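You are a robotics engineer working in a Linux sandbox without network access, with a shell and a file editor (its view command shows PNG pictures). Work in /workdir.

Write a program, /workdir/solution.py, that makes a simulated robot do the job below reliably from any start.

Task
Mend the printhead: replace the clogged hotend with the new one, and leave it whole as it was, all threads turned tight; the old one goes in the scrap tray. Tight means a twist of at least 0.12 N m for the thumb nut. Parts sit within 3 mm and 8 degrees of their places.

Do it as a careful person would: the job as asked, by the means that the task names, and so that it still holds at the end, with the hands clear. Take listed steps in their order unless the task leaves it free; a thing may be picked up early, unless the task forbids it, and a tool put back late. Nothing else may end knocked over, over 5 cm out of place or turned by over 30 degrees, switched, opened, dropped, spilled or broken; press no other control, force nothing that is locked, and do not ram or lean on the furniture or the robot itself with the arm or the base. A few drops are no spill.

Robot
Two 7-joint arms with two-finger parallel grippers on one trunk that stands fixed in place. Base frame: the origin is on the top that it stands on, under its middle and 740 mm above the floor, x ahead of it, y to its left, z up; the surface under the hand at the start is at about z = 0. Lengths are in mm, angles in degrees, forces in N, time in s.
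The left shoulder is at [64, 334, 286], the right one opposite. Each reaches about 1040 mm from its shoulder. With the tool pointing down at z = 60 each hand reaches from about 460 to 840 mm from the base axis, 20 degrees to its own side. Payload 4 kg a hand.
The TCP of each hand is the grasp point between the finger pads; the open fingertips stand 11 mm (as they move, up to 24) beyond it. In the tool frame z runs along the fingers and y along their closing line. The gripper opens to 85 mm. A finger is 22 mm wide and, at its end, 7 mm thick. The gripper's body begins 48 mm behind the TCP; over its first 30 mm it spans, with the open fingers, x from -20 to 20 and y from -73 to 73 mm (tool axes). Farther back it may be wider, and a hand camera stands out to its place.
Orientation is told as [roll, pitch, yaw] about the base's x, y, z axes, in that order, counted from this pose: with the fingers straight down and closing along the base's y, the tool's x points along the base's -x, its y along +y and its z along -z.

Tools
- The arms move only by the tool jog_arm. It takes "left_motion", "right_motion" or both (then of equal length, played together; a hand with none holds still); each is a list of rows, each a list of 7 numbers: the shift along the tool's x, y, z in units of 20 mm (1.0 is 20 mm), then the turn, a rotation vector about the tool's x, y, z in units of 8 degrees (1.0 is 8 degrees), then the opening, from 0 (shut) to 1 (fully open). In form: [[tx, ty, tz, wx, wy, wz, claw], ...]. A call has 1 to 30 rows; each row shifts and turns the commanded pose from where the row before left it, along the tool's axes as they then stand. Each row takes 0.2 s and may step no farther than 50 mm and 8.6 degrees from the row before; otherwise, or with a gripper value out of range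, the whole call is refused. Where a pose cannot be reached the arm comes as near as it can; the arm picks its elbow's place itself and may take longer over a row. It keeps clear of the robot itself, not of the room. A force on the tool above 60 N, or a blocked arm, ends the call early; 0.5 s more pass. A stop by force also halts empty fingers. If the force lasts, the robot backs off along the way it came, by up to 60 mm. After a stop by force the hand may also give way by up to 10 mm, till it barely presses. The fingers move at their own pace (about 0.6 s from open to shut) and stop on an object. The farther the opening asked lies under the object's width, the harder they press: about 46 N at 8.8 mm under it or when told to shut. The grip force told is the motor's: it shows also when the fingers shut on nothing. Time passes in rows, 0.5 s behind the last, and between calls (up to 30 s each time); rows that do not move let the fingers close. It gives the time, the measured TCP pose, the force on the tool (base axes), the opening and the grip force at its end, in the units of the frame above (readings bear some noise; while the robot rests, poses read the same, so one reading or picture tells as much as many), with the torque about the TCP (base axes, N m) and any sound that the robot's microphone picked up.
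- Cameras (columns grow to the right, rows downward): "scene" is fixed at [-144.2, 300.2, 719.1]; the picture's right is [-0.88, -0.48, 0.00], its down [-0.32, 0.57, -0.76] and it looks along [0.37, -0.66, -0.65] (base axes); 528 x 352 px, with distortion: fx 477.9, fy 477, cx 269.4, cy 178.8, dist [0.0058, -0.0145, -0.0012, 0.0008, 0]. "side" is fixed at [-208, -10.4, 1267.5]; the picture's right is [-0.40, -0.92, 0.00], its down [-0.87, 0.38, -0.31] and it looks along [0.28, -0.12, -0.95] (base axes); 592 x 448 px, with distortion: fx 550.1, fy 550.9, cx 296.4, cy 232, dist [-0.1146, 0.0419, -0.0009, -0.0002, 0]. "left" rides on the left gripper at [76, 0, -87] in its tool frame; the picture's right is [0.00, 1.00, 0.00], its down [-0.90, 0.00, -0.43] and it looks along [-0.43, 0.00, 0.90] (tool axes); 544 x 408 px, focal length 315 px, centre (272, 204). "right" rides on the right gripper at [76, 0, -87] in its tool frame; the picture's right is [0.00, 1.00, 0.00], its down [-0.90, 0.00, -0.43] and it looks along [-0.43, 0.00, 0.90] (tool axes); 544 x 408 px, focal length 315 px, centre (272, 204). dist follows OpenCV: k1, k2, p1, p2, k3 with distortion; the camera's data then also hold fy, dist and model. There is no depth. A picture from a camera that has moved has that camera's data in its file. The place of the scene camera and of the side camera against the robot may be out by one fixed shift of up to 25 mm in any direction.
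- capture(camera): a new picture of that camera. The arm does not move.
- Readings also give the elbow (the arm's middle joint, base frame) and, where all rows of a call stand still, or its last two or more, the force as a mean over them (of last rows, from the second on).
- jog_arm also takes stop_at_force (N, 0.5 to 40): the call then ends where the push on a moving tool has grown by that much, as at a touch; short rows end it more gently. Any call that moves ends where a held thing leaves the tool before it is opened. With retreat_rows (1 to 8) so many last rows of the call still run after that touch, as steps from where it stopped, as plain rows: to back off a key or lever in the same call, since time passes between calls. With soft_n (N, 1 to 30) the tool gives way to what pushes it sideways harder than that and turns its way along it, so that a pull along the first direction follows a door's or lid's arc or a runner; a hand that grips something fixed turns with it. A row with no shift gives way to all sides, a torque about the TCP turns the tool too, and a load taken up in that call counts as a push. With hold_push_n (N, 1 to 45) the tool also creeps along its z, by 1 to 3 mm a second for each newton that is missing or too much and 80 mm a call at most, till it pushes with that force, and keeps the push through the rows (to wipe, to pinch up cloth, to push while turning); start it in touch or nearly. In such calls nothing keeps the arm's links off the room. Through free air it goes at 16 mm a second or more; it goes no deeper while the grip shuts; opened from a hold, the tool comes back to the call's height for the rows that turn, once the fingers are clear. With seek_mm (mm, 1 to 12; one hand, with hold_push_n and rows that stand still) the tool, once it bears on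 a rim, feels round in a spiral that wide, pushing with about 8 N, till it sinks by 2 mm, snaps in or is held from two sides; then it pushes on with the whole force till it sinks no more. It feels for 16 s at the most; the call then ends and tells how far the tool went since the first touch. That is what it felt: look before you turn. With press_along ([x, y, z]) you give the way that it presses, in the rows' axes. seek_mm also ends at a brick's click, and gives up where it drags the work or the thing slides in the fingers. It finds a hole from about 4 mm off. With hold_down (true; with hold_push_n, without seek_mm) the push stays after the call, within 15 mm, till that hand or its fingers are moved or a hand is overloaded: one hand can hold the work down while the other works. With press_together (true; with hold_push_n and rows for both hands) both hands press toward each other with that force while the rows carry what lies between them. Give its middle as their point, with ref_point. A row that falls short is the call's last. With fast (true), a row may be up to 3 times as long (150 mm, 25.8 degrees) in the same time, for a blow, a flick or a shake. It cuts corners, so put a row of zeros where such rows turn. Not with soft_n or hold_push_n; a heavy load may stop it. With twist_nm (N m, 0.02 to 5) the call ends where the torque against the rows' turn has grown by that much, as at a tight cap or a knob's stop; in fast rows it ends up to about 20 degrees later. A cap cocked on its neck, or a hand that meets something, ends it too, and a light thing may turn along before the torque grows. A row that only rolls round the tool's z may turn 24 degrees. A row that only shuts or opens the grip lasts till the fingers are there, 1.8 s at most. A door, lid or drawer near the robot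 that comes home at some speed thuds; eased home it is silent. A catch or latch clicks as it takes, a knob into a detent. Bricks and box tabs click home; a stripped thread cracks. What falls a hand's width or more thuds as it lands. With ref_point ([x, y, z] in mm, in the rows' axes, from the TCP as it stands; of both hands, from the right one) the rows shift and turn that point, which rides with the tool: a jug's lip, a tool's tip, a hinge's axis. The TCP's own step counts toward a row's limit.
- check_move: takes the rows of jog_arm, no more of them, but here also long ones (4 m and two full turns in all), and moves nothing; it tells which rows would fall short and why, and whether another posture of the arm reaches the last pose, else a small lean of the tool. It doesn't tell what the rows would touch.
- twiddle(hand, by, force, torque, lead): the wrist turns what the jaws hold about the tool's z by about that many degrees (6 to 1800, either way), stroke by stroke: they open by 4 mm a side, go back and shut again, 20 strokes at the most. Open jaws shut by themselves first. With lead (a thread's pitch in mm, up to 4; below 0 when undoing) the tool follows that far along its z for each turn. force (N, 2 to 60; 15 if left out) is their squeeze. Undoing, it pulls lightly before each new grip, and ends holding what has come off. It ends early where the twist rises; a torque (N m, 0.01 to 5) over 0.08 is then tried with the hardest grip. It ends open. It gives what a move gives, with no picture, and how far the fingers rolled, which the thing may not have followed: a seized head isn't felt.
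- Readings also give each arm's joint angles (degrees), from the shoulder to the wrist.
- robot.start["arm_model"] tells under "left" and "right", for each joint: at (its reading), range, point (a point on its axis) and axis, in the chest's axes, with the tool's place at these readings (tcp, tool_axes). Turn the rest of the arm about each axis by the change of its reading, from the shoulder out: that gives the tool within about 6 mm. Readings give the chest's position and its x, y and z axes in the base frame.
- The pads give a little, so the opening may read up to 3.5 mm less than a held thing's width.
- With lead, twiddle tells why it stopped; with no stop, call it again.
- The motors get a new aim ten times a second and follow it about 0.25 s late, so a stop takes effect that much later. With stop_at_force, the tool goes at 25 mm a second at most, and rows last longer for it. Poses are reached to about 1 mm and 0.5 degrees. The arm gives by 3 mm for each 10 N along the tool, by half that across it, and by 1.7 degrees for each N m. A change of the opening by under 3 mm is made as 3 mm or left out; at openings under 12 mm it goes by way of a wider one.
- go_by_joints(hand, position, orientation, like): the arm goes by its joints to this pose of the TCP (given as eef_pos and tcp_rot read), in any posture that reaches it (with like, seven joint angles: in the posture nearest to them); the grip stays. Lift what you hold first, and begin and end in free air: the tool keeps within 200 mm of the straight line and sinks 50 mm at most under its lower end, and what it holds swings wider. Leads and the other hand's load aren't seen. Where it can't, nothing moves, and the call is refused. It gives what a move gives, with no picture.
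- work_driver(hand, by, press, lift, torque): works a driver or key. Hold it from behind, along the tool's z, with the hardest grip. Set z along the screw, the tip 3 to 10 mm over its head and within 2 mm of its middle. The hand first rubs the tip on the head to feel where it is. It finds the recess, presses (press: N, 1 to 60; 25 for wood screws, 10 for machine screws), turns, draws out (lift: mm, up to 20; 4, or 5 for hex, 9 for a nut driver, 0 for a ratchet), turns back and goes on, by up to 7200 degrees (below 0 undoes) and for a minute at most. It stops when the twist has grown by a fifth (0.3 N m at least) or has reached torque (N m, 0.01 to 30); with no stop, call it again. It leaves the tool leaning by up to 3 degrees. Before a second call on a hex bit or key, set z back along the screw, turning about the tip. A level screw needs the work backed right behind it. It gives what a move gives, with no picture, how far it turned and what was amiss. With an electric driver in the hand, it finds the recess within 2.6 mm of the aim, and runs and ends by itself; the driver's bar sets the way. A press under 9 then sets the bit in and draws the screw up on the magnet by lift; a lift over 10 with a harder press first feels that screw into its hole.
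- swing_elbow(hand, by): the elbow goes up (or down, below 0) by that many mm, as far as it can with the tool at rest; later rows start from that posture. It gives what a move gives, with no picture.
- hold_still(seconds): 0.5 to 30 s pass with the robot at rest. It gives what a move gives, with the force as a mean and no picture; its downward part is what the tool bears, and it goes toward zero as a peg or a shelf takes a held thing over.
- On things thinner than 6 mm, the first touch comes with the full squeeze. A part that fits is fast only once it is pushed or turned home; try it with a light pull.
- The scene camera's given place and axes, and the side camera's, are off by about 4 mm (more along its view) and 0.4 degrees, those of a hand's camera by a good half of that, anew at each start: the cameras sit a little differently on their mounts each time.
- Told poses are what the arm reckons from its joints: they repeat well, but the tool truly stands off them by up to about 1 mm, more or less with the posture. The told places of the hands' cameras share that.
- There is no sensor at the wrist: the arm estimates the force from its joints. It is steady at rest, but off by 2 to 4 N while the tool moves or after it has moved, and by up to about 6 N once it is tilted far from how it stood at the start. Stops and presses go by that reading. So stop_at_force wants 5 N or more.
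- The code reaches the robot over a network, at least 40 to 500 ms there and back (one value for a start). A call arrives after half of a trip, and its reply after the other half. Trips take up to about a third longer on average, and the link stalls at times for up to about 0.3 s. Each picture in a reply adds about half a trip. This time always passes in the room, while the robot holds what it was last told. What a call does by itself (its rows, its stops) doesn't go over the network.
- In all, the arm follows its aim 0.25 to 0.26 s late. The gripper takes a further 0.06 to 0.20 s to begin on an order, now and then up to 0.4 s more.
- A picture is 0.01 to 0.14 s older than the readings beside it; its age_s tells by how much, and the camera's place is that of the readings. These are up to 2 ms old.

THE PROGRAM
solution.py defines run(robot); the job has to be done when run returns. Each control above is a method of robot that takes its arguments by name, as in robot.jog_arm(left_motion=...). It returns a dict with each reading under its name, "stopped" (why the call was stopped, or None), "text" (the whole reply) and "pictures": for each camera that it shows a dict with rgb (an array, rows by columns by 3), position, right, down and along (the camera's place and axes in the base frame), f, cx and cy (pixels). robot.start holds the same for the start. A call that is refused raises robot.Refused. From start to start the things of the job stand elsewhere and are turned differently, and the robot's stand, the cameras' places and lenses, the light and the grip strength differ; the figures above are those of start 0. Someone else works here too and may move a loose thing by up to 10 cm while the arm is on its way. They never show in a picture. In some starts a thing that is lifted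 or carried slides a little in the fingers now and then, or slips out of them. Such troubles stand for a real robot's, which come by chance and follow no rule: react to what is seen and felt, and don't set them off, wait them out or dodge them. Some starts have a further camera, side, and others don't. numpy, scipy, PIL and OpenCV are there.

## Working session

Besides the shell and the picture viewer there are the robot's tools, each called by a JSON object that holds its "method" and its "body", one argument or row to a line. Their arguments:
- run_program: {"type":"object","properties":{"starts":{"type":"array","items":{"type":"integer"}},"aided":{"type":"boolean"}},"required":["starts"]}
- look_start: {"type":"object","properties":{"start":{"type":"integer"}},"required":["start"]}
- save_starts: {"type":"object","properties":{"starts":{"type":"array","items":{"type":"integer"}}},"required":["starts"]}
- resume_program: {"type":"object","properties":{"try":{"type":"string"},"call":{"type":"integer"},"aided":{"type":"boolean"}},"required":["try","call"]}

Start 0 reads:
time_s: 0.0
left_eef_pos: [369.0, -72.7, 355.6]
left_tcp_rot: [0.0, 0.0, 0.0]
left_force: [0.1, -0.1, -0.1]
left_ft_torque: [0.01, 0.0, 0.0]
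left_finger_gap: 85.3
left_grip_force: 0.0
left_joint angles: [41.2, 29.0, -21.1, 61.0, 10.0, 91.7, 120.5]
left_elbow: [216.0, 201.0, 655.1]
right_eef_pos: [399.4, -441.5, 290.4]
right_tcp_rot: [0.0, 0.0, 0.0]
right_force: [0.0, 0.1, -0.1]
right_ft_torque: [0.0, 0.02, 0.01]
right_finger_gap: 85.3
right_grip_force: 0.1
right_joint angles: [44.6, 22.5, 86.7, 102.5, -23.1, 77.1, -132.8]
right_elbow: [186.9, -221.0, 671.9]
chest position: [0.0, 0.1, 286.0]
chest axes: [[1.0, 0.0, 0.0], [0.0, 1.0, 0.0], [0.0, 0.0, 1.0]]
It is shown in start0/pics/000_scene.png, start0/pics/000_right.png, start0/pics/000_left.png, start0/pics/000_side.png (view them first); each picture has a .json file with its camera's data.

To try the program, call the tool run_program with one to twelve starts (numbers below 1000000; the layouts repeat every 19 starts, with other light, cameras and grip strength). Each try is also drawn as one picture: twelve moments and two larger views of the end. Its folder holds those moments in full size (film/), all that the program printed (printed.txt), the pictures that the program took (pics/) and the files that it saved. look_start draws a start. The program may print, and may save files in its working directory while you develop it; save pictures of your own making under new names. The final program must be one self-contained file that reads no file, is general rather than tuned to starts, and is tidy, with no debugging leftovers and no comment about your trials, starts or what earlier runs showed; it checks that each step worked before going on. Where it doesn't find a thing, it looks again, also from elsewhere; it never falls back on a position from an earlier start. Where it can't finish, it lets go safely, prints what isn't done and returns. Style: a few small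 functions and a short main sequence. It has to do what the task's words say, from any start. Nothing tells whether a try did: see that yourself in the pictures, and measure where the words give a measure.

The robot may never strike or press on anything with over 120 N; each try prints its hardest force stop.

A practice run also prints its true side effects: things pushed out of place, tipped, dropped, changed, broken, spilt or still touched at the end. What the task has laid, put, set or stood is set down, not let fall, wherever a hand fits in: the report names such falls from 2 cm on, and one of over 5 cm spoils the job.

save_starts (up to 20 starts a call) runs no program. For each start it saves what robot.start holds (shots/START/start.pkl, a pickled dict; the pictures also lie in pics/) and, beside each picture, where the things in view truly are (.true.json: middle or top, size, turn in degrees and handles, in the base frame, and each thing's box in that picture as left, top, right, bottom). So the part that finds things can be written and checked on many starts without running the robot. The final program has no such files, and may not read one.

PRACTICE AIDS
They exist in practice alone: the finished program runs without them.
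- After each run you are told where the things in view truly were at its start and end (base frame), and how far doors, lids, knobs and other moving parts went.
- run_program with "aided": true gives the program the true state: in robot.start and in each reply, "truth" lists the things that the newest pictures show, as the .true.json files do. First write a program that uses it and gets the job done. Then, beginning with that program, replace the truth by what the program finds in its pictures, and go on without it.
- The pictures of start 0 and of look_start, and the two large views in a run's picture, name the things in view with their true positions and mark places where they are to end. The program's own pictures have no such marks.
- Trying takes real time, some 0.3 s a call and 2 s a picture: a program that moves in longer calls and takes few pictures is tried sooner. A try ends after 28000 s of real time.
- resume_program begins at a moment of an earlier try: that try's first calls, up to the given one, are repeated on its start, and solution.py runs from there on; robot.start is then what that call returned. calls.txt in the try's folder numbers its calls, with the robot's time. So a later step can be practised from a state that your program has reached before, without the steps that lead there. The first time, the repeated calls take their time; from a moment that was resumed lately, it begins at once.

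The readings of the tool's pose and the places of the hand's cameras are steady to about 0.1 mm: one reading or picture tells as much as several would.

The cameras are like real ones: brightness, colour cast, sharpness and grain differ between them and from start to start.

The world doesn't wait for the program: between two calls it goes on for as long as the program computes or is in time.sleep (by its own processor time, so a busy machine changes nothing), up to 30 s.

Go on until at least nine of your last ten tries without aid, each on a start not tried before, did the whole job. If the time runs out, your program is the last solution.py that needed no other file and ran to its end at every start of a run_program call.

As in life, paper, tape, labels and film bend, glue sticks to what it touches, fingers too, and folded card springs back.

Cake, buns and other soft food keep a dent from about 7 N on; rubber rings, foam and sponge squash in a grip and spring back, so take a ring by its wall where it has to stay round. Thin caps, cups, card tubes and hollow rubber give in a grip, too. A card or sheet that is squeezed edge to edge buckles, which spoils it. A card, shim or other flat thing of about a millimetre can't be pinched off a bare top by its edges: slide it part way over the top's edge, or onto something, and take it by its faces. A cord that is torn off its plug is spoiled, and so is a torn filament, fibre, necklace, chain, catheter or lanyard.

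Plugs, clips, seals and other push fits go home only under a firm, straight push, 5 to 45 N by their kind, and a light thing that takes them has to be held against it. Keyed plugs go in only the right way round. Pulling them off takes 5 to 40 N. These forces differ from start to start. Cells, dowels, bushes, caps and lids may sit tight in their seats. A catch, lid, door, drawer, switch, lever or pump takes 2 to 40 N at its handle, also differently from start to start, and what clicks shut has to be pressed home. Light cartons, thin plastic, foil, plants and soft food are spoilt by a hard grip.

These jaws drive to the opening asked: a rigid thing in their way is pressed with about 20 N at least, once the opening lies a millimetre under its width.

```bash
cd /workdir; ls -laR . | head -50; nproc; free -g; python3 -V; cat start0/pics/*.json
```

```text
.:
total 16
drwxr-xr-x  4 agent agent 4096 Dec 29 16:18 .
drwxr-xr-x 22 root  root  4096 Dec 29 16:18 ..
drwxr-xr-x  2 agent agent 4096 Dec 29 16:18 pics
drwxr-xr-x  3 agent agent 4096 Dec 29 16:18 start0

./pics:
total 8
drwxr-xr-x 2 agent agent 4096 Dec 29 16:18 .
drwxr-xr-x 4 agent agent 4096 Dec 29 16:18 ..

./start0:
total 12
drwxr-xr-x 3 agent agent 4096 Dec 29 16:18 .
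drwxr-xr-x 4 agent agent 4096 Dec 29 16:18 ..
drwxr-xr-x 2 agent agent 4096 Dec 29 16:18 pics

./start0/pics:
total 1344
drwxr-xr-x 2 agent agent   4096 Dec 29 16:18 .
drwxr-xr-x 3 agent agent   4096 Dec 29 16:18 ..
-rw-r--r-- 1 agent agent    190 Jan  1  1970 000_left.json
-rw-r--r-- 1 agent agent 294472 Jan  1  1970 000_left.png
-rw-r--r-- 1 agent agent    195 Jan  1  1970 000_right.json
-rw-r--r-- 1 agent agent 337614 Jan  1  1970 000_right.png
-rw-r--r-- 1 agent agent    276 Jan  1  1970 000_scene.json
-rw-r--r-- 1 agent agent 299047 Jan  1  1970 000_scene.png
-rw-r--r-- 1 agent agent    278 Jan  1  1970 000_side.json
-rw-r--r-- 1 agent agent 413246 Jan  1  1970 000_side.png
2
               total        used        free      shared  buff/cache   available
Mem:               3           0           3           0           0           3
Swap:              0           0           0
Python 3.13.15
{"position": [293.7, -72.7, 442.5], "right": [0.0001, 1.0, -0.0002], "down": [0.9027, 0.0, 0.4303], "along": [0.4303, -0.0002, -0.9027], "f": 314.6, "cx": 272.0, "cy": 204.0, "age_s": 0.047}{"position": [323.3, -441.3, 377.4], "right": [-0.0001, 1.0, -0.0006], "down": [0.9023, 0.0004, 0.4311], "along": [0.4311, -0.0005, -0.9023], "f": 314.6, "cx": 272.0, "cy": 204.0, "age_s": 0.045}{"position": [-144.2, 300.2, 719.1], "right": [-0.8754, -0.4834, 0.0], "down": [-0.3154, 0.5712, -0.7578], "along": [0.3663, -0.6634, -0.6525], "f": 477.9, "cx": 269.4, "cy": 178.8, "fy": 477.0, "dist": [0.0058, -0.0145, -0.0012, 0.0008, 0], "model": "radial", "age_s": 0.116}{"position": [-208.0, -10.4, 1267.5], "right": [-0.3953, -0.9186, 0.0], "down": [-0.8743, 0.3762, -0.3067], "along": [0.2817, -0.1212, -0.9518], "f": 550.1, "cx": 296.4, "cy": 232.0, "fy": 550.9, "dist": [-0.1146, 0.0419, -0.0009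, -0.0002, 0], "model": "radial", "age_s": 0.101}
```

View /workdir/start0/pics/000_scene.png

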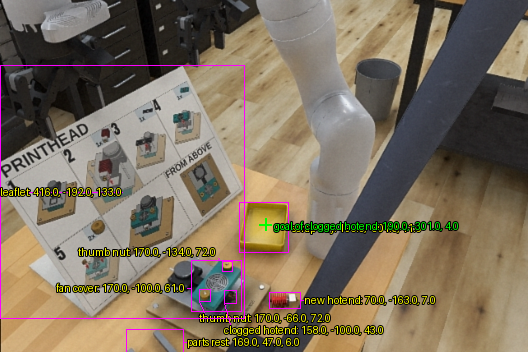

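View /workdir/start0/pics/000_right.png

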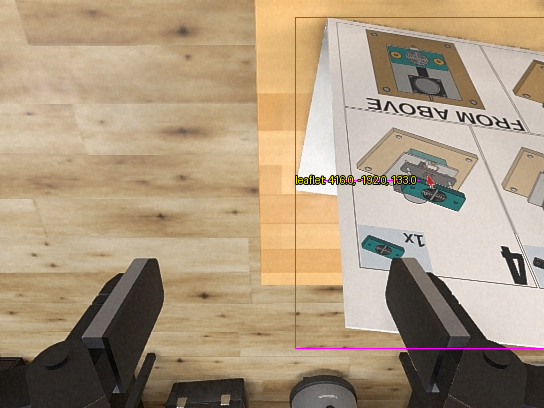

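View /workdir/start0/pics/000_left.png

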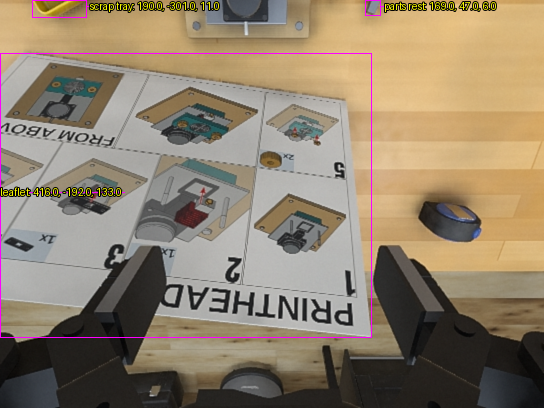

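View /workdir/start0/pics/000_side.png

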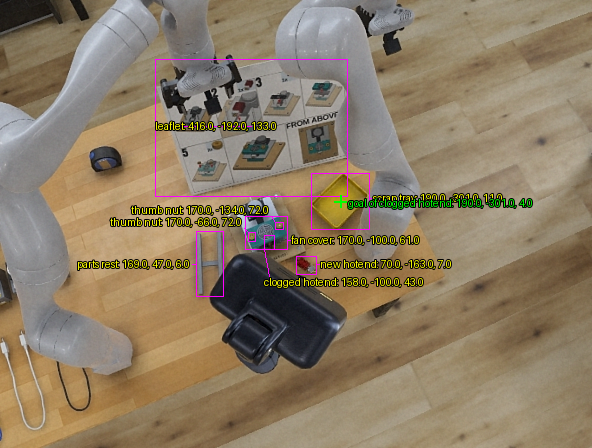

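{"method": "save_starts", "body": {
  "starts": [0,1,2,3,4,5,6,7,8,9,10,11,12,13,14,15,16,17,18]
}}

```text
shots/0: start.pkl, pics/000_scene.true.json, pics/000_right.true.json, pics/000_left.true.json, pics/000_side.true.json
shots/1: start.pkl, pics/000_scene.true.json, pics/000_right.true.json, pics/000_left.true.json, pics/000_side.true.json
shots/2: start.pkl, pics/000_scene.true.json, pics/000_right.true.json, pics/000_left.true.json, pics/000_side.true.json
shots/3: start.pkl, pics/000_scene.true.json, pics/000_right.true.json, pics/000_left.true.json, pics/000_side.true.json
shots/4: start.pkl, pics/000_scene.true.json, pics/000_right.true.json, pics/000_left.true.json, pics/000_side.true.json
shots/5: start.pkl, pics/000_scene.true.json, pics/000_right.true.json, pics/000_left.true.json, pics/000_side.true.json
shots/6: start.pkl, pics/000_scene.true.json, pics/000_right.true.json, pics/000_left.true.json, pics/000_side.true.json
shots/7: start.pkl, pics/000_scene.true.json, pics/000_right.true.json, pics/000_left.true.json, pics/000_side.true.json
shots/8: start.pkl, pics/000_scene.true.json, pics/000_right.true.json, pics/000_left.true.json, pics/000_side.true.json
shots/9: start.pkl, pics/000_scene.true.json, pics/000_right.true.json, pics/000_left.true.json, pics/000_side.true.json
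shots/10: start.pkl, pics/000_scene.true.json, pics/000_right.true.json, pics/000_left.true.json, pics/000_side.true.json
shots/11: start.pkl, pics/000_scene.true.json, pics/000_right.true.json, pics/000_left.true.json, pics/000_side.true.json
shots/12: start.pkl, pics/000_scene.true.json, pics/000_right.true.json, pics/000_left.true.json, pics/000_side.true.json
shots/13: start.pkl, pics/000_scene.true.json, pics/000_right.true.json, pics/000_left.true.json, pics/000_side.true.json
shots/14: start.pkl, pics/000_scene.true.json, pics/000_right.true.json, pics/000_left.true.json, pics/000_side.true.json
shots/15: start.pkl, pics/000_scene.true.json, pics/000_right.true.json, pics/000_left.true.json, pics/000_side.true.json
shots/16: start.pkl, pics/000_scene.true.json, pics/000_right.true.json, pics/000_left.true.json, pics/000_side.true.json
shots/17: start.pkl, pics/000_scene.true.json, pics/000_right.true.json, pics/000_left.true.json, pics/000_side.true.json
shots/18: start.pkl, pics/000_scene.true.json, pics/000_right.true.json, pics/000_left.true.json, pics/000_side.true.json
```

```bash
cd /workdir; ls -R shots/0 shots/1; cat shots/0/pics/000_side.true.json; echo; python3 -c "
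import pickle,numpy as np
np.set_printoptions(precision=3,suppress=True)
s=pickle.load(open('shots/0/start.pkl','rb'))
def show(d,i=0):
    for k,v in d.items():
        if isinstance(v,dict): print(' '*i,k); show(v,i+2)
        elif isinstance(v,np.ndarray) and v.ndim==3: print(' '*i,k,v.shape)
        else: print(' '*i,k,repr(v))
show(s)
"
```

```text
shots/0:
pics
start.pkl

shots/0/pics:
000_left.json
000_left.png
000_left.true.json
000_right.json
000_right.png
000_right.true.json
000_scene.json
000_scene.png
000_scene.true.json
000_side.json
000_side.png
000_side.true.json

shots/1:
pics
start.pkl

shots/1/pics:
000_left.json
000_left.png
000_left.true.json
000_right.json
000_right.png
000_right.true.json
000_scene.json
000_scene.png
000_scene.true.json
000_side.json
000_side.png
000_side.true.json
{"time_s": 0.0, "things": [{"name": "new hotend", "centre": [70.0, -163.0, 7.0], "size": [22.0, 50.0, 14.0], "yaw": -57.0, "tilt": 0, "foot_top_z": [0.0, 14.0], "box": [296, 256, 316, 274]}, {"name": "fan cover", "centre": [170.0, -100.0, 61.0], "size": [88.0, 46.0, 12.0], "yaw": -90.0, "tilt": 0, "foot_top_z": [55.0, 67.0], "box": [245, 216, 287, 249]}, {"name": "thumb nut", "centre": [170.0, -66.0, 72.0], "size": [18.0, 18.0, 11.0], "yaw": -90.0, "tilt": 0, "foot_top_z": [67.0, 78.0], "box": [248, 232, 255, 241]}, {"name": "thumb nut", "centre": [170.0, -134.0, 72.0], "size": [18.0, 18.0, 11.0], "yaw": -90.0, "tilt": 0, "foot_top_z": [67.0, 78.0], "box": [275, 222, 283, 229]}, {"name": "clogged hotend", "centre": [158.0, -100.0, 43.0], "size": [22.0, 50.0, 14.0], "yaw": -90.0, "tilt": 0, "foot_top_z": [36.0, 50.0], "box": [264, 235, 274, 249]}, {"name": "scrap", "top": [190.0, -301.0, 4.0], "size": [114.0, 84.0], "yaw": -68.0}, {"name": "leaflet", "centre": [416.0, -192.0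, 133.0], "size": [420.0, 193.0, 265.0], "yaw": -98.0, "tilt": 0, "foot_top_z": [0.0, 265.0], "box": [155, 59, 347, 196]}, {"name": "scrap tray", "centre": [190.0, -301.0, 11.0], "size": [120.0, 90.0, 22.0], "yaw": -68.0, "tilt": 0, "foot_top_z": [0.0, 22.0], "box": [311, 173, 369, 229]}, {"name": "parts rest", "centre": [169.0, 47.0, 6.0], "size": [60.0, 150.0, 12.0], "yaw": -108.0, "tilt": 0, "foot_top_z": [0.0, 12.0], "box": [196, 231, 223, 296]}]}
 stopped None
 text 'time_s: 0.0\nleft_eef_pos: [369.0, -72.7, 355.6]\nleft_tcp_rot: [0.0, 0.0, 0.0]\nleft_force: [0.1, -0.1, -0.1]\nleft_ft_torque: [0.01, 0.0, 0.0]\nleft_finger_gap: 85.3\nleft_grip_force: 0.0\nleft_joint angles: [41.2, 29.0, -21.1, 61.0, 10.0, 91.7, 120.5]\nleft_elbow: [216.0, 201.0, 655.1]\nright_eef_pos: [399.4, -441.5, 290.4]\nright_tcp_rot: [0.0, 0.0, 0.0]\nright_force: [0.0, 0.1, -0.1]\nright_ft_torque: [0.0, 0.02, 0.01]\nright_finger_gap: 85.3\nright_grip_force: 0.1\nright_joint angles: [44.6, 22.5, 86.7, 102.5, -23.1, 77.1, -132.8]\nright_elbow: [186.9, -221.0, 671.9]\nchest position: [0.0, 0.1, 286.0]\nchest axes: [[1.0, 0.0, 0.0], [0.0, 1.0, 0.0], [0.0, 0.0, 1.0]]'
 time_s 0.0
 left_eef_pos [369.0, -72.7, 355.6]
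 left_tcp_rot [0.0, 0.0, 0.0]
 left_force [0.1, -0.1, -0.1]
 left_ft_torque [0.01, 0.0, 0.0]
 left_finger_gap 85.3
 left_grip_force 0.0
 left_joint angles [41.2, 29.0, -21.1, 61.0, 10.0, 91.7, 120.5]
 left_elbow [216.0, 201.0, 655.1]
 right_eef_pos [399.4, -441.5, 290.4]
 right_tcp_rot [0.0, 0.0, 0.0]
 right_force [0.0, 0.1, -0.1]
 right_ft_torque [0.0, 0.02, 0.01]
 right_finger_gap 85.3
 right_grip_force 0.1
 right_joint angles [44.6, 22.5, 86.7, 102.5, -23.1, 77.1, -132.8]
 right_elbow [186.9, -221.0, 671.9]
 chest position [0.0, 0.1, 286.0]
 chest axes [[1.0, 0.0, 0.0], [0.0, 1.0, 0.0], [0.0, 0.0, 1.0]]
 pictures
   scene
     position array([-144.2,  300.2,  719.1])
     right array([-0.875, -0.483,  0.   ])
     down array([-0.315,  0.571, -0.758])
     along array([ 0.366, -0.663, -0.652])
     f 477.9
     cx 269.4
     cy 178.8
     fy 477.0
     dist array([ 0.006, -0.015, -0.001,  0.001,  0.   ])
     model 'radial'
     age_s 0.116
     rgb (352, 528, 3)
   right
     position array([ 323.3, -441.3,  377.4])
     right array([-0.   ,  1.   , -0.001])
     down array([0.902, 0.   , 0.431])
     along array([ 0.431, -0.001, -0.902])
     f 314.6
     cx 272.0
     cy 204.0
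     age_s 0.045
     rgb (408, 544, 3)
   left
     position array([293.7, -72.7, 442.5])
     right array([ 0.,  1., -0.])
     down array([0.903, 0.   , 0.43 ])
     along array([ 0.43 , -0.   , -0.903])
     f 314.6
     cx 272.0
     cy 204.0
     age_s 0.047
     rgb (408, 544, 3)
   side
     position array([-208. ,  -10.4, 1267.5])
     right array([-0.395, -0.919,  0.   ])
     down array([-0.874,  0.376, -0.307])
     along array([ 0.282, -0.121, -0.952])
     f 550.1
     cx 296.4
     cy 232.0
     fy 550.9
     dist array([-0.115,  0.042, -0.001, -0.   ,  0.   ])
     model 'radial'
     age_s 0.101
     rgb (448, 592, 3)
 arm_model
   left
     at [41.21, 28.96, -21.05, 61.03, 10.01, 91.66, 120.45]
     range [[-175.0, 175.0], [-126.0, 126.0], [-175.0, 175.0], [2.0, 145.0], [-175.0, 175.0], [-117.0, 117.0], [-175.0, 175.0]]
     point [[60.0, 330.0, -128.3], [63.5, 334.0, 0.0], [144.4, 271.7, 184.1], [215.6, 201.5, 369.3], [315.8, 18.7, 376.3], [369.3, -72.6, 379.3], [369.1, -72.7, 211.9]]
     axis [[0.0, 0.0, -1.0], [0.6588, 0.7523, 0.0], [0.3643, -0.319, 0.8749], [0.8513, 0.495, -0.1739], [0.5068, -0.8616, 0.0284], [0.8619, 0.507, -0.0001], [-0.0004, 0.0004, -1.0]]
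     slides [False, False, False, False, False, False, False]
     tcp [369.1, -72.6, 69.8]
     tool_axes [[-1.0, -0.0003, 0.0004], [-0.0003, 1.0, 0.0004], [-0.0004, 0.0004, -1.0]]
   right
     at [44.58, 22.46, 86.65, 102.53, -23.06, 77.13, -132.77]
     range [[-175.0, 175.0], [-126.0, 126.0], [-175.0, 175.0], [2.0, 145.0], [-175.0, 175.0], [-117.0, 117.0], [-175.0, 175.0]]
     point [[60.0, -330.0, -128.3], [63.8, -333.8, 0.0], [125.5, -282.0, 194.5], [186.7, -221.2, 386.4], [328.7, -365.9, 337.7], [399.0, -441.5, 314.2], [399.3, -441.4, 146.7]]
     axis [[0.0, 0.0, 1.0], [-0.7019, 0.7123, 0.0], [-0.2721, -0.2681, -0.9242], [0.6162, 0.6891, -0.3814], [-0.6625, 0.7153, 0.2222], [0.7338, 0.6794, 0.0006], [-0.0008, 0.0, 1.0]]
     slides [False, False, False, False, False, False, False]
     tcp [399.4, -441.4, 4.7]
     tool_axes [[-1.0, -0.0005, -0.0008], [-0.0005, 1.0, 0.0], [0.0008, 0.0, -1.0]]
```

```bash
cd /workdir; python3 -c "
import pickle,numpy as np,json,glob
for i in range(19):
    s=pickle.load(open(f'shots/{i}/start.pkl','rb'))
    print('==',i,list(s['pictures']),s['left_eef_pos'],s['left_tcp_rot'],s['right_eef_pos'],s['right_tcp_rot'],s['chest position'],s['chest axes'][0])
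    T={}
    for f in glob.glob(f'shots/{i}/pics/*.true.json'):
        for t in json.load(open(f))['things']:
            T[(t['name'],tuple(t.get('centre',t.get('top'))))]=t
    for k in sorted(T):
        t=T[k]; print('   ',k,t['size'],t['yaw'],t.get('tilt'))
"
```

```text
== 0 ['scene', 'right', 'left', 'side'] [369.0, -72.7, 355.6] [0.0, 0.0, 0.0] [399.4, -441.5, 290.4] [0.0, 0.0, 0.0] [0.0, 0.1, 286.0] [1.0, 0.0, 0.0]
    ('clogged hotend', (158.0, -100.0, 43.0)) [22.0, 50.0, 14.0] -90.0 0
    ('fan cover', (170.0, -100.0, 61.0)) [88.0, 46.0, 12.0] -90.0 0
    ('leaflet', (416.0, -192.0, 133.0)) [420.0, 193.0, 265.0] -98.0 0
    ('new hotend', (70.0, -163.0, 7.0)) [22.0, 50.0, 14.0] -57.0 0
    ('parts rest', (169.0, 47.0, 6.0)) [60.0, 150.0, 12.0] -108.0 0
    ('scrap', (190.0, -301.0, 4.0)) [114.0, 84.0] -68.0 None
    ('scrap tray', (190.0, -301.0, 11.0)) [120.0, 90.0, 22.0] -68.0 0
    ('thumb nut', (170.0, -134.0, 72.0)) [18.0, 18.0, 11.0] -90.0 0
    ('thumb nut', (170.0, -66.0, 72.0)) [18.0, 18.0, 11.0] -90.0 0
== 1 ['scene', 'right', 'left', 'side'] [452.2, -83.7, 272.3] [0.0, 0.0, 0.0] [464.6, -561.5, 287.8] [0.0, 0.0, -0.1] [-0.1, 0.0, 285.7] [1.0, 0.0, 0.0]
    ('clogged hotend', (108.0, -50.0, 43.0)) [22.0, 50.0, 14.0] -90.0 0
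    ('fan cover', (120.0, -50.0, 61.0)) [88.0, 46.0, 12.0] -90.0 0
    ('leaflet', (364.0, -152.0, 133.0)) [420.0, 193.0, 265.0] -93.0 0
    ('new hotend', (80.0, -166.0, 7.0)) [22.0, 50.0, 14.0] -160.0 0
    ('scrap', (186.0, -219.0, 4.0)) [114.0, 84.0] -96.0 None
    ('scrap tray', (186.0, -219.0, 11.0)) [120.0, 90.0, 22.0] -96.0 0
    ('tape measure', (470.0, 250.0, 33.0)) [72.0, 32.0, 67.0] 82.0 1
    ('thumb nut', (120.0, -84.0, 72.0)) [18.0, 18.0, 11.0] -90.0 0
    ('thumb nut', (120.0, -16.0, 72.0)) [18.0, 18.0, 11.0] -90.0 0
== 2 ['scene', 'right', 'left', 'side'] [451.1, -90.9, 295.4] [0.0, 0.0, 0.0] [444.9, -466.2, 367.9] [0.0, -0.1, 0.1] [0.0, 0.1, 285.8] [1.0, 0.0, 0.0]
    ('clogged hotend', (158.0, -100.0, 43.0)) [22.0, 50.0, 14.0] -90.0 0
    ('fan cover', (170.0, -100.0, 61.0)) [88.0, 46.0, 12.0] -90.0 0
    ('hotend clamp', (170.0, -100.0, 52.0)) [84.0, 30.0, 5.0] -90.0 0
    ('leaflet', (453.0, -106.0, 133.0)) [420.0, 193.0, 265.0] -98.0 0
    ('new hotend', (133.0, -262.0, 7.0)) [22.0, 50.0, 14.0] -17.0 0
    ('parts rest', (210.0, 115.0, 6.0)) [60.0, 150.0, 12.0] -125.0 0
    ('scrap', (243.0, -329.0, 4.0)) [114.0, 84.0] -98.0 None
    ('scrap tray', (243.0, -329.0, 11.0)) [120.0, 90.0, 22.0] -98.0 0
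    ('tape measure', (520.0, 200.0, 33.0)) [72.0, 32.0, 67.0] 82.0 1
    ('thumb nut', (170.0, -134.0, 72.0)) [18.0, 18.0, 11.0] -90.0 0
    ('thumb nut', (170.0, -66.0, 72.0)) [18.0, 18.0, 11.0] -90.0 0
== 3 ['scene', 'right', 'left', 'side'] [459.7, -13.5, 380.7] [0.0, -0.1, 0.0] [445.3, -606.8, 298.7] [0.0, -0.1, 0.0] [0.1, 0.1, 285.9] [1.0, 0.0, 0.0]
    ('clogged hotend', (158.0, -100.0, 43.0)) [22.0, 50.0, 14.0] -90.0 0
    ('fan cover', (170.0, -100.0, 61.0)) [88.0, 46.0, 12.0] -90.0 0
    ('leaflet', (397.0, -92.0, 133.0)) [420.0, 193.0, 265.0] -92.0 0
    ('new hotend', (39.0, -120.0, 7.0)) [22.0, 50.0, 14.0] 112.0 0
    ('scrap', (178.0, -251.0, 4.0)) [114.0, 84.0] -174.0 None
    ('tape measure', (520.0, 200.0, 33.0)) [72.0, 32.0, 67.0] 82.0 1
    ('thumb nut', (170.0, -134.0, 72.0)) [18.0, 18.0, 11.0] -90.0 0
    ('thumb nut', (170.0, -66.0, 72.0)) [18.0, 18.0, 11.0] -90.0 0
== 4 ['scene', 'right', 'left', 'side'] [458.8, -31.0, 380.6] [0.0, 0.0, 0.0] [441.2, -462.3, 272.6] [0.0, 0.0, 0.0] [0.0, 0.1, 285.8] [1.0, 0.0, 0.0]
    ('clogged hotend', (158.0, -300.0, 43.0)) [22.0, 50.0, 14.0] -90.0 0
    ('fan cover', (170.0, -300.0, 61.0)) [88.0, 46.0, 12.0] -90.0 0
    ('hotend clamp', (170.0, -300.0, 52.0)) [84.0, 30.0, 5.0] -90.0 0
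    ('leaflet', (503.0, -329.0, 133.0)) [420.0, 193.0, 265.0] -89.0 0
    ('new hotend', (241.0, -589.0, 7.0)) [22.0, 50.0, 14.0] -69.0 0
    ('scrap', (298.0, -430.0, 4.0)) [114.0, 84.0] 4.0 None
    ('scrap tray', (298.0, -430.0, 11.0)) [120.0, 90.0, 22.0] 4.0 0
    ('tape measure', (520.0, 0.0, 33.0)) [72.0, 32.0, 67.0] 82.0 1
    ('thumb nut', (170.0, -334.0, 72.0)) [18.0, 18.0, 11.0] -90.0 0
    ('thumb nut', (170.0, -266.0, 72.0)) [18.0, 18.0, 11.0] -90.0 0
== 5 ['scene', 'right', 'left', 'side'] [459.5, -15.0, 375.4] [0.0, 0.0, 0.0] [417.0, -535.1, 309.3] [0.0, 0.0, 0.0] [-0.0, 0.1, 286.0] [1.0, 0.0, 0.0]
    ('clogged hotend', (158.0, -100.0, 43.0)) [22.0, 50.0, 14.0] -90.0 0
    ('fan cover', (170.0, -100.0, 61.0)) [88.0, 46.0, 12.0] -90.0 0
    ('leaflet', (446.0, -200.0, 133.0)) [420.0, 193.0, 265.0] -97.0 0
    ('new hotend', (56.0, -130.0, 7.0)) [22.0, 50.0, 14.0] -94.0 0
    ('parts rest', (249.0, 103.0, 6.0)) [60.0, 150.0, 12.0] -101.0 0
    ('scrap', (195.0, -277.0, 4.0)) [114.0, 84.0] -109.0 None
    ('tape measure', (520.0, 200.0, 33.0)) [72.0, 32.0, 67.0] 82.0 1
    ('thumb nut', (170.0, -134.0, 72.0)) [18.0, 18.0, 11.0] -90.0 0
    ('thumb nut', (170.0, -66.0, 72.0)) [18.0, 18.0, 11.0] -90.0 0
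== 6 ['scene', 'right', 'left', 'side'] [457.5, -50.1, 362.4] [-0.1, 0.0, -0.1] [418.0, -467.6, 376.8] [0.0, 0.0, 0.0] [-0.0, 0.1, 285.7] [1.0, 0.0, 0.0]
    ('clogged hotend', (158.0, -100.0, 43.0)) [22.0, 50.0, 14.0] -90.0 0
    ('fan cover', (170.0, -100.0, 61.0)) [88.0, 46.0, 12.0] -90.0 0
    ('hotend clamp', (170.0, -100.0, 52.0)) [84.0, 30.0, 5.0] -90.0 0
    ('leaflet', (450.0, -194.0, 133.0)) [420.0, 193.0, 265.0] -85.0 0
    ('new hotend', (105.0, -215.0, 7.0)) [22.0, 50.0, 14.0] -136.0 0
    ('parts rest', (263.0, 103.0, 6.0)) [60.0, 150.0, 12.0] -107.0 0
    ('scrap', (219.0, -249.0, 4.0)) [114.0, 84.0] -115.0 None
    ('tape measure', (520.0, 200.0, 33.0)) [72.0, 32.0, 67.0] 82.0 1
    ('thumb nut', (170.0, -134.0, 72.0)) [18.0, 18.0, 11.0] -90.0 0
    ('thumb nut', (170.0, -66.0, 72.0)) [18.0, 18.0, 11.0] -90.0 0
== 7 ['scene', 'right', 'left', 'side'] [456.8, -54.4, 380.5] [0.0, -0.1, 0.1] [437.0, -454.3, 352.5] [0.0, -0.1, 0.0] [-0.1, 0.0, 285.8] [1.0, 0.0, 0.0]
    ('clogged hotend', (158.0, -300.0, 43.0)) [22.0, 50.0, 14.0] -90.0 0
    ('fan cover', (170.0, -300.0, 61.0)) [88.0, 46.0, 12.0] -90.0 0
    ('leaflet', (465.0, -355.0, 133.0)) [420.0, 193.0, 265.0] -75.0 0
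    ('new hotend', (66.0, -590.0, 7.0)) [22.0, 50.0, 14.0] 110.0 0
    ('scrap', (220.0, -494.0, 4.0)) [114.0, 84.0] 82.0 None
    ('scrap tray', (220.0, -494.0, 11.0)) [120.0, 90.0, 22.0] 82.0 0
    ('tape measure', (520.0, 0.0, 33.0)) [72.0, 32.0, 67.0] 82.0 1
    ('thumb nut', (170.0, -334.0, 72.0)) [18.0, 18.0, 11.0] -90.0 0
    ('thumb nut', (170.0, -266.0, 72.0)) [18.0, 18.0, 11.0] -90.0 0
== 8 ['scene', 'right', 'left', 'side'] [458.5, -31.7, 379.8] [0.0, 0.0, 0.0] [378.6, -556.1, 352.1] [0.0, -0.1, -0.1] [0.1, -0.0, 286.0] [1.0, 0.0, 0.0]
    ('clogged hotend', (158.0, -100.0, 43.0)) [22.0, 50.0, 14.0] -90.0 0
    ('fan cover', (170.0, -100.0, 61.0)) [88.0, 46.0, 12.0] -90.0 0
    ('leaflet', (418.0, -86.0, 133.0)) [420.0, 193.0, 265.0] -89.0 0
    ('new hotend', (105.0, -229.0, 7.0)) [22.0, 50.0, 14.0] 66.0 0
    ('scrap', (224.0, -346.0, 4.0)) [114.0, 84.0] -111.0 None
    ('scrap tray', (224.0, -346.0, 11.0)) [120.0, 90.0, 22.0] -111.0 0
    ('tape measure', (520.0, 200.0, 33.0)) [72.0, 32.0, 67.0] 82.0 1
    ('thumb nut', (170.0, -134.0, 72.0)) [18.0, 18.0, 11.0] -90.0 0
    ('thumb nut', (170.0, -66.0, 72.0)) [18.0, 18.0, 11.0] -90.0 0
== 9 ['scene', 'right', 'left', 'side'] [458.8, -33.0, 380.3] [0.0, 0.0, 0.0] [462.4, -593.6, 281.8] [0.0, 0.0, 0.0] [0.1, -0.3, 286.1] [1.0, 0.0, 0.0]
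    ('clogged hotend', (158.0, -50.0, 43.0)) [22.0, 50.0, 14.0] -90.0 0
    ('fan cover', (170.0, -50.0, 61.0)) [88.0, 46.0, 12.0] -90.0 0
    ('leaflet', (499.0, -33.0, 133.0)) [420.0, 193.0, 265.0] -96.0 0
    ('new hotend', (14.0, -178.0, 7.0)) [22.0, 50.0, 14.0] 10.0 0
    ('scrap', (189.0, -259.0, 4.0)) [114.0, 84.0] -63.0 None
    ('thumb nut', (170.0, -84.0, 72.0)) [18.0, 18.0, 11.0] -90.0 0
    ('thumb nut', (170.0, -16.0, 72.0)) [18.0, 18.0, 11.0] -90.0 0
== 10 ['scene', 'right', 'left', 'side'] [457.5, -44.0, 374.2] [-0.1, 0.0, 0.0] [415.1, -503.9, 296.9] [0.0, 0.1, 0.0] [-0.2, 0.1, 285.7] [1.0, 0.0, 0.0]
    ('clogged hotend', (158.0, -100.0, 43.0)) [22.0, 50.0, 14.0] -90.0 0
    ('fan cover', (170.0, -100.0, 61.0)) [88.0, 46.0, 12.0] -90.0 0
    ('leaflet', (488.0, -154.0, 133.0)) [420.0, 193.0, 265.0] -95.0 0
    ('new hotend', (69.0, -165.0, 7.0)) [22.0, 50.0, 14.0] -95.0 0
    ('parts rest', (267.0, 52.0, 6.0)) [60.0, 150.0, 12.0] -63.0 0
    ('scrap', (243.0, -268.0, 4.0)) [114.0, 84.0] -121.0 None
    ('scrap tray', (243.0, -268.0, 11.0)) [120.0, 90.0, 22.0] -121.0 0
    ('tape measure', (520.0, 200.0, 33.0)) [72.0, 32.0, 67.0] 82.0 1
    ('thumb nut', (170.0, -134.0, 72.0)) [18.0, 18.0, 11.0] -90.0 0
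    ('thumb nut', (170.0, -66.0, 72.0)) [18.0, 18.0, 11.0] -90.0 0
== 11 ['scene', 'right', 'left', 'side'] [369.8, -69.9, 356.2] [0.0, 0.0, 0.0] [409.1, -631.7, 314.3] [0.0, 0.0, -0.1] [-0.3, -0.2, 285.8] [1.0, 0.0, 0.0]
    ('clogged hotend', (108.0, -50.0, 43.0)) [22.0, 50.0, 14.0] -90.0 0
    ('fan cover', (120.0, -50.0, 61.0)) [88.0, 46.0, 12.0] -90.0 0
    ('hotend clamp', (120.0, -50.0, 52.0)) [84.0, 30.0, 5.0] -90.0 0
    ('leaflet', (414.0, -75.0, 133.0)) [420.0, 193.0, 265.0] -79.0 0
    ('new hotend', (21.0, -169.0, 7.0)) [22.0, 50.0, 14.0] -67.0 0
    ('scrap', (212.0, -247.0, 4.0)) [114.0, 84.0] -92.0 None
    ('scrap tray', (212.0, -247.0, 11.0)) [120.0, 90.0, 22.0] -92.0 0
    ('thumb nut', (120.0, -84.0, 72.0)) [18.0, 18.0, 11.0] -90.0 0
    ('thumb nut', (120.0, -16.0, 72.0)) [18.0, 18.0, 11.0] -90.0 0
== 12 ['scene', 'right', 'left', 'side'] [543.2, -9.6, 314.1] [0.0, 0.0, 0.0] [392.0, -489.3, 309.4] [0.1, 0.0, 0.0] [-0.1, 0.1, 285.8] [1.0, 0.0, 0.0]
    ('clogged hotend', (158.0, -300.0, 43.0)) [22.0, 50.0, 14.0] -90.0 0
    ('fan cover', (170.0, -300.0, 61.0)) [88.0, 46.0, 12.0] -90.0 0
    ('leaflet', (485.0, -326.0, 133.0)) [420.0, 193.0, 265.0] -88.0 0
    ('new hotend', (141.0, -564.0, 7.0)) [22.0, 50.0, 14.0] 17.0 0
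    ('scrap', (266.0, -465.0, 4.0)) [114.0, 84.0] -47.0 None
    ('scrap tray', (266.0, -465.0, 11.0)) [120.0, 90.0, 22.0] -47.0 0
    ('tape measure', (520.0, 0.0, 33.0)) [72.0, 32.0, 67.0] 82.0 1
    ('thumb nut', (170.0, -334.0, 72.0)) [18.0, 18.0, 11.0] -90.0 0
    ('thumb nut', (170.0, -266.0, 72.0)) [18.0, 18.0, 11.0] -90.0 0
== 13 ['scene', 'right', 'left', 'side'] [459.6, -5.9, 380.1] [0.0, 0.0, 0.0] [415.0, -470.6, 348.5] [-0.1, -0.2, 0.0] [0.1, 0.1, 285.7] [1.0, 0.0, 0.0]
    ('clogged hotend', (158.0, -100.0, 43.0)) [22.0, 50.0, 14.0] -90.0 0
    ('fan cover', (170.0, -100.0, 61.0)) [88.0, 46.0, 12.0] -90.0 0
    ('leaflet', (485.0, -207.0, 133.0)) [420.0, 193.0, 265.0] -97.0 0
    ('new hotend', (163.0, -208.0, 7.0)) [22.0, 50.0, 14.0] 162.0 0
    ('scrap', (286.0, -298.0, 4.0)) [114.0, 84.0] -98.0 None
    ('scrap tray', (286.0, -298.0, 11.0)) [120.0, 90.0, 22.0] -98.0 0
    ('tape measure', (520.0, 200.0, 33.0)) [72.0, 32.0, 67.0] 82.0 1
    ('thumb nut', (170.0, -134.0, 72.0)) [18.0, 18.0, 11.0] -90.0 0
    ('thumb nut', (170.0, -66.0, 72.0)) [18.0, 18.0, 11.0] -90.0 0
== 14 ['scene', 'right', 'left', 'side'] [460.0, -9.9, 371.7] [0.0, -0.1, -0.1] [374.8, -459.7, 372.2] [0.1, 0.0, 0.0] [-0.1, 0.1, 286.0] [1.0, 0.0, 0.0]
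    ('clogged hotend', (158.0, -300.0, 43.0)) [22.0, 50.0, 14.0] -90.0 0
    ('fan cover', (170.0, -300.0, 61.0)) [88.0, 46.0, 12.0] -90.0 0
    ('leaflet', (482.0, -350.0, 133.0)) [420.0, 193.0, 265.0] -89.0 0
    ('new hotend', (31.0, -541.0, 7.0)) [22.0, 50.0, 14.0] -134.0 0
    ('parts rest', (259.0, -156.0, 6.0)) [60.0, 150.0, 12.0] -76.0 0
    ('scrap', (298.0, -440.0, 4.0)) [114.0, 84.0] 113.0 None
    ('scrap tray', (298.0, -440.0, 11.0)) [120.0, 90.0, 22.0] 113.0 0
    ('tape measure', (520.0, 0.0, 33.0)) [72.0, 32.0, 67.0] 82.0 1
    ('thumb nut', (170.0, -334.0, 72.0)) [18.0, 18.0, 11.0] -90.0 0
    ('thumb nut', (170.0, -266.0, 72.0)) [18.0, 18.0, 11.0] -90.0 0
== 15 ['scene', 'right', 'left', 'side'] [543.2, -7.2, 287.0] [0.0, 0.0, 0.0] [450.9, -496.8, 326.3] [0.0, 0.0, 0.0] [-0.0, -0.0, 285.8] [1.0, 0.0, 0.0]
    ('fan cover', (120.0, -50.0, 61.0)) [88.0, 46.0, 12.0] -90.0 0
    ('leaflet', (373.0, -25.0, 133.0)) [420.0, 193.0, 265.0] -98.0 0
    ('new hotend', (-2.0, -231.0, 7.0)) [22.0, 50.0, 14.0] 163.0 0
    ('scrap', (176.0, -289.0, 4.0)) [114.0, 84.0] -79.0 None
    ('tape measure', (470.0, 250.0, 33.0)) [72.0, 32.0, 67.0] 82.0 1
    ('thumb nut', (120.0, -84.0, 72.0)) [18.0, 18.0, 11.0] -90.0 0
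    ('thumb nut', (120.0, -16.0, 72.0)) [18.0, 18.0, 11.0] -90.0 0
== 16 ['scene', 'right', 'left', 'side'] [454.8, -67.3, 379.9] [0.0, 0.0, 0.0] [434.3, -614.4, 315.4] [0.0, 0.0, 0.0] [0.2, 0.0, 285.7] [1.0, 0.0, 0.0]
    ('clogged hotend', (158.0, -100.0, 43.0)) [22.0, 50.0, 14.0] -90.0 0
    ('fan cover', (170.0, -100.0, 61.0)) [88.0, 46.0, 12.0] -90.0 0
    ('leaflet', (467.0, -143.0, 133.0)) [420.0, 193.0, 265.0] -105.0 0
    ('new hotend', (0.0, -209.0, 7.0)) [22.0, 50.0, 14.0] 65.0 0
    ('scrap', (181.0, -256.0, 4.0)) [114.0, 84.0] -81.0 None
    ('tape measure', (520.0, 200.0, 33.0)) [72.0, 32.0, 67.0] 82.0 1
    ('thumb nut', (170.0, -134.0, 72.0)) [18.0, 18.0, 11.0] -90.0 0
    ('thumb nut', (170.0, -66.0, 72.0)) [18.0, 18.0, 11.0] -90.0 0
== 17 ['scene', 'right', 'left', 'side'] [537.7, -74.4, 291.2] [0.0, 0.0, -0.1] [345.5, -523.0, 369.4] [0.2, -0.1, 0.0] [-0.1, 0.1, 285.8] [1.0, 0.0, 0.0]
    ('clogged hotend', (158.0, -300.0, 43.0)) [22.0, 50.0, 14.0] -90.0 0
    ('fan cover', (170.0, -300.0, 61.0)) [88.0, 46.0, 12.0] -90.0 0
    ('leaflet', (436.0, -354.0, 133.0)) [420.0, 193.0, 265.0] -90.0 0
    ('new hotend', (3.0, -434.0, 7.0)) [22.0, 50.0, 14.0] 171.0 0
    ('scrap', (216.0, -538.0, 4.0)) [114.0, 84.0] -105.0 None
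    ('scrap tray', (216.0, -538.0, 11.0)) [120.0, 90.0, 22.0] -105.0 0
    ('tape measure', (520.0, 0.0, 33.0)) [72.0, 32.0, 67.0] 82.0 1
    ('thumb nut', (170.0, -334.0, 72.0)) [18.0, 18.0, 11.0] -90.0 0
    ('thumb nut', (170.0, -266.0, 72.0)) [18.0, 18.0, 11.0] -90.0 0
== 18 ['scene', 'right', 'left', 'side'] [370.0, -66.6, 380.4] [0.1, -0.2, 0.0] [370.4, -505.9, 359.9] [0.0, 0.0, 0.0] [-0.2, 0.1, 285.9] [1.0, 0.0, 0.0]
    ('clogged hotend', (158.0, -100.0, 43.0)) [22.0, 50.0, 14.0] -90.0 0
    ('fan cover', (170.0, -100.0, 61.0)) [88.0, 46.0, 12.0] -90.0 0
    ('hotend clamp', (170.0, -100.0, 52.0)) [84.0, 30.0, 5.0] -90.0 0
    ('leaflet', (481.0, -163.0, 133.0)) [420.0, 193.0, 265.0] -92.0 0
    ('new hotend', (155.0, -289.0, 7.0)) [22.0, 50.0, 14.0] -166.0 0
    ('parts rest', (259.0, 80.0, 6.0)) [60.0, 150.0, 12.0] -125.0 0
    ('scrap', (260.0, -281.0, 4.0)) [114.0, 84.0] -73.0 None
    ('scrap tray', (260.0, -281.0, 11.0)) [120.0, 90.0, 22.0] -73.0 0
    ('thumb nut', (170.0, -134.0, 72.0)) [18.0, 18.0, 11.0] -90.0 0
    ('thumb nut', (170.0, -66.0, 72.0)) [18.0, 18.0, 11.0] -90.0 0
```

```bash
cd /workdir; mkdir -p v; python3 -c "
import pickle,numpy as np,cv2
for cam,(w,h) in (('scene',(528,352)),('side',(528,400))):
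  ims=[]
  for i in range(19):
    s=pickle.load(open(f'shots/{i}/start.pkl','rb'))
    p=s['pictures'][cam]; print(i,cam,p['rgb'].shape,p['position'],p['f'])
    im=cv2.resize(p['rgb'][...,::-1],(w,h)).copy(); cv2.putText(im,str(i),(5,25),0,1,(0,0,255),2); ims.append(im)
  ims.append(ims[0]*0)
  for k in range(2):
    sub=ims[k*9:k*9+9]
    cv2.imwrite(f'v/{cam}{k}.png',np.vstack([np.hstack(sub[r*3:r*3+3]) for r in range(3)]))
"
```

```text
0 scene (352, 528, 3) [-144.2  300.2  719.1] 477.9
1 scene (352, 528, 3) [-337.1  296.2  635.9] 477.9
2 scene (352, 528, 3) [-136.8  190.6  870.6] 434.3
3 scene (352, 528, 3) [-94.9 354.7 801.9] 448.6
4 scene (352, 528, 3) [-153.5 -983.3  620.7] 416.2
5 scene (352, 528, 3) [-142.7  403.4  673.3] 461.4
6 scene (352, 528, 3) [-165.9  327.2  681.6] 466.1
7 scene (352, 528, 3) [ 155.3 -653.6 1045.2] 477.9
8 scene (352, 528, 3) [-198.1  303.   724.1] 474.2
9 scene (352, 528, 3) [-372.4  343.   743. ] 477.9
10 scene (352, 528, 3) [-15.5 345.  768.3] 477.9
11 scene (352, 528, 3) [-253.5   99.6  931.4] 477.9
12 scene (352, 528, 3) [-156.2 -948.1  655.5] 411.8
13 scene (352, 528, 3) [-176.   366.9  627.6] 477.9
14 scene (352, 528, 3) [-81.9 442.8 670.5] 477.9
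15 scene (352, 528, 3) [-306.6  381.1  702.9] 456.5
16 scene (352, 528, 3) [-247.7  399.   647.5] 463.9
17 scene (352, 528, 3) [ -229.9 -1046.4   624.7] 477.9
18 scene (352, 528, 3) [-94.1 394.8 594.3] 477.8
0 side (448, 592, 3) [-208.   -10.4 1267.5] 550.1
1 side (448, 592, 3) [-100.1 -255.2 1025.2] 526.6
2 side (448, 592, 3) [ 387.2 -144.4 1005.2] 550.1
3 side (448, 592, 3) [-134.1 -270.9 1058.5] 389.7
4 side (448, 592, 3) [ 381.9 -106.8 1006.2] 550.1
5 side (448, 592, 3) [-170.9 -168.5 1009.1] 395.5
6 side (448, 592, 3) [ 95.1 -93.4 998.1] 486.2
7 side (448, 592, 3) [ -114.6 -1415.4  1434.9] 550.1
8 side (448, 592, 3) [-271.8  -60.5 1292.4] 550.1
9 side (448, 592, 3) [-129.7  -64.3 1080.4] 451.4
10 side (448, 592, 3) [ -47.7 -244.3 1016.8] 407.3
11 side (448, 592, 3) [ 249.  -239.  1084.3] 548.6
12 side (448, 592, 3) [ 513.2 -204.4 1016.4] 550.1
13 side (448, 592, 3) [ -65.2 -189.6  982.8] 421.3
14 side (448, 592, 3) [ -84.1  -34.3 1029.8] 550.1
15 side (448, 592, 3) [ -24.7 -156.  1061.6] 348.1
16 side (448, 592, 3) [-154.8 -209.3 1053.8] 381.5
17 side (448, 592, 3) [ 107.4 -232.7 1449.4] 550.1
18 side (448, 592, 3) [ -81.8 -149.9  958.2] 487.6
```

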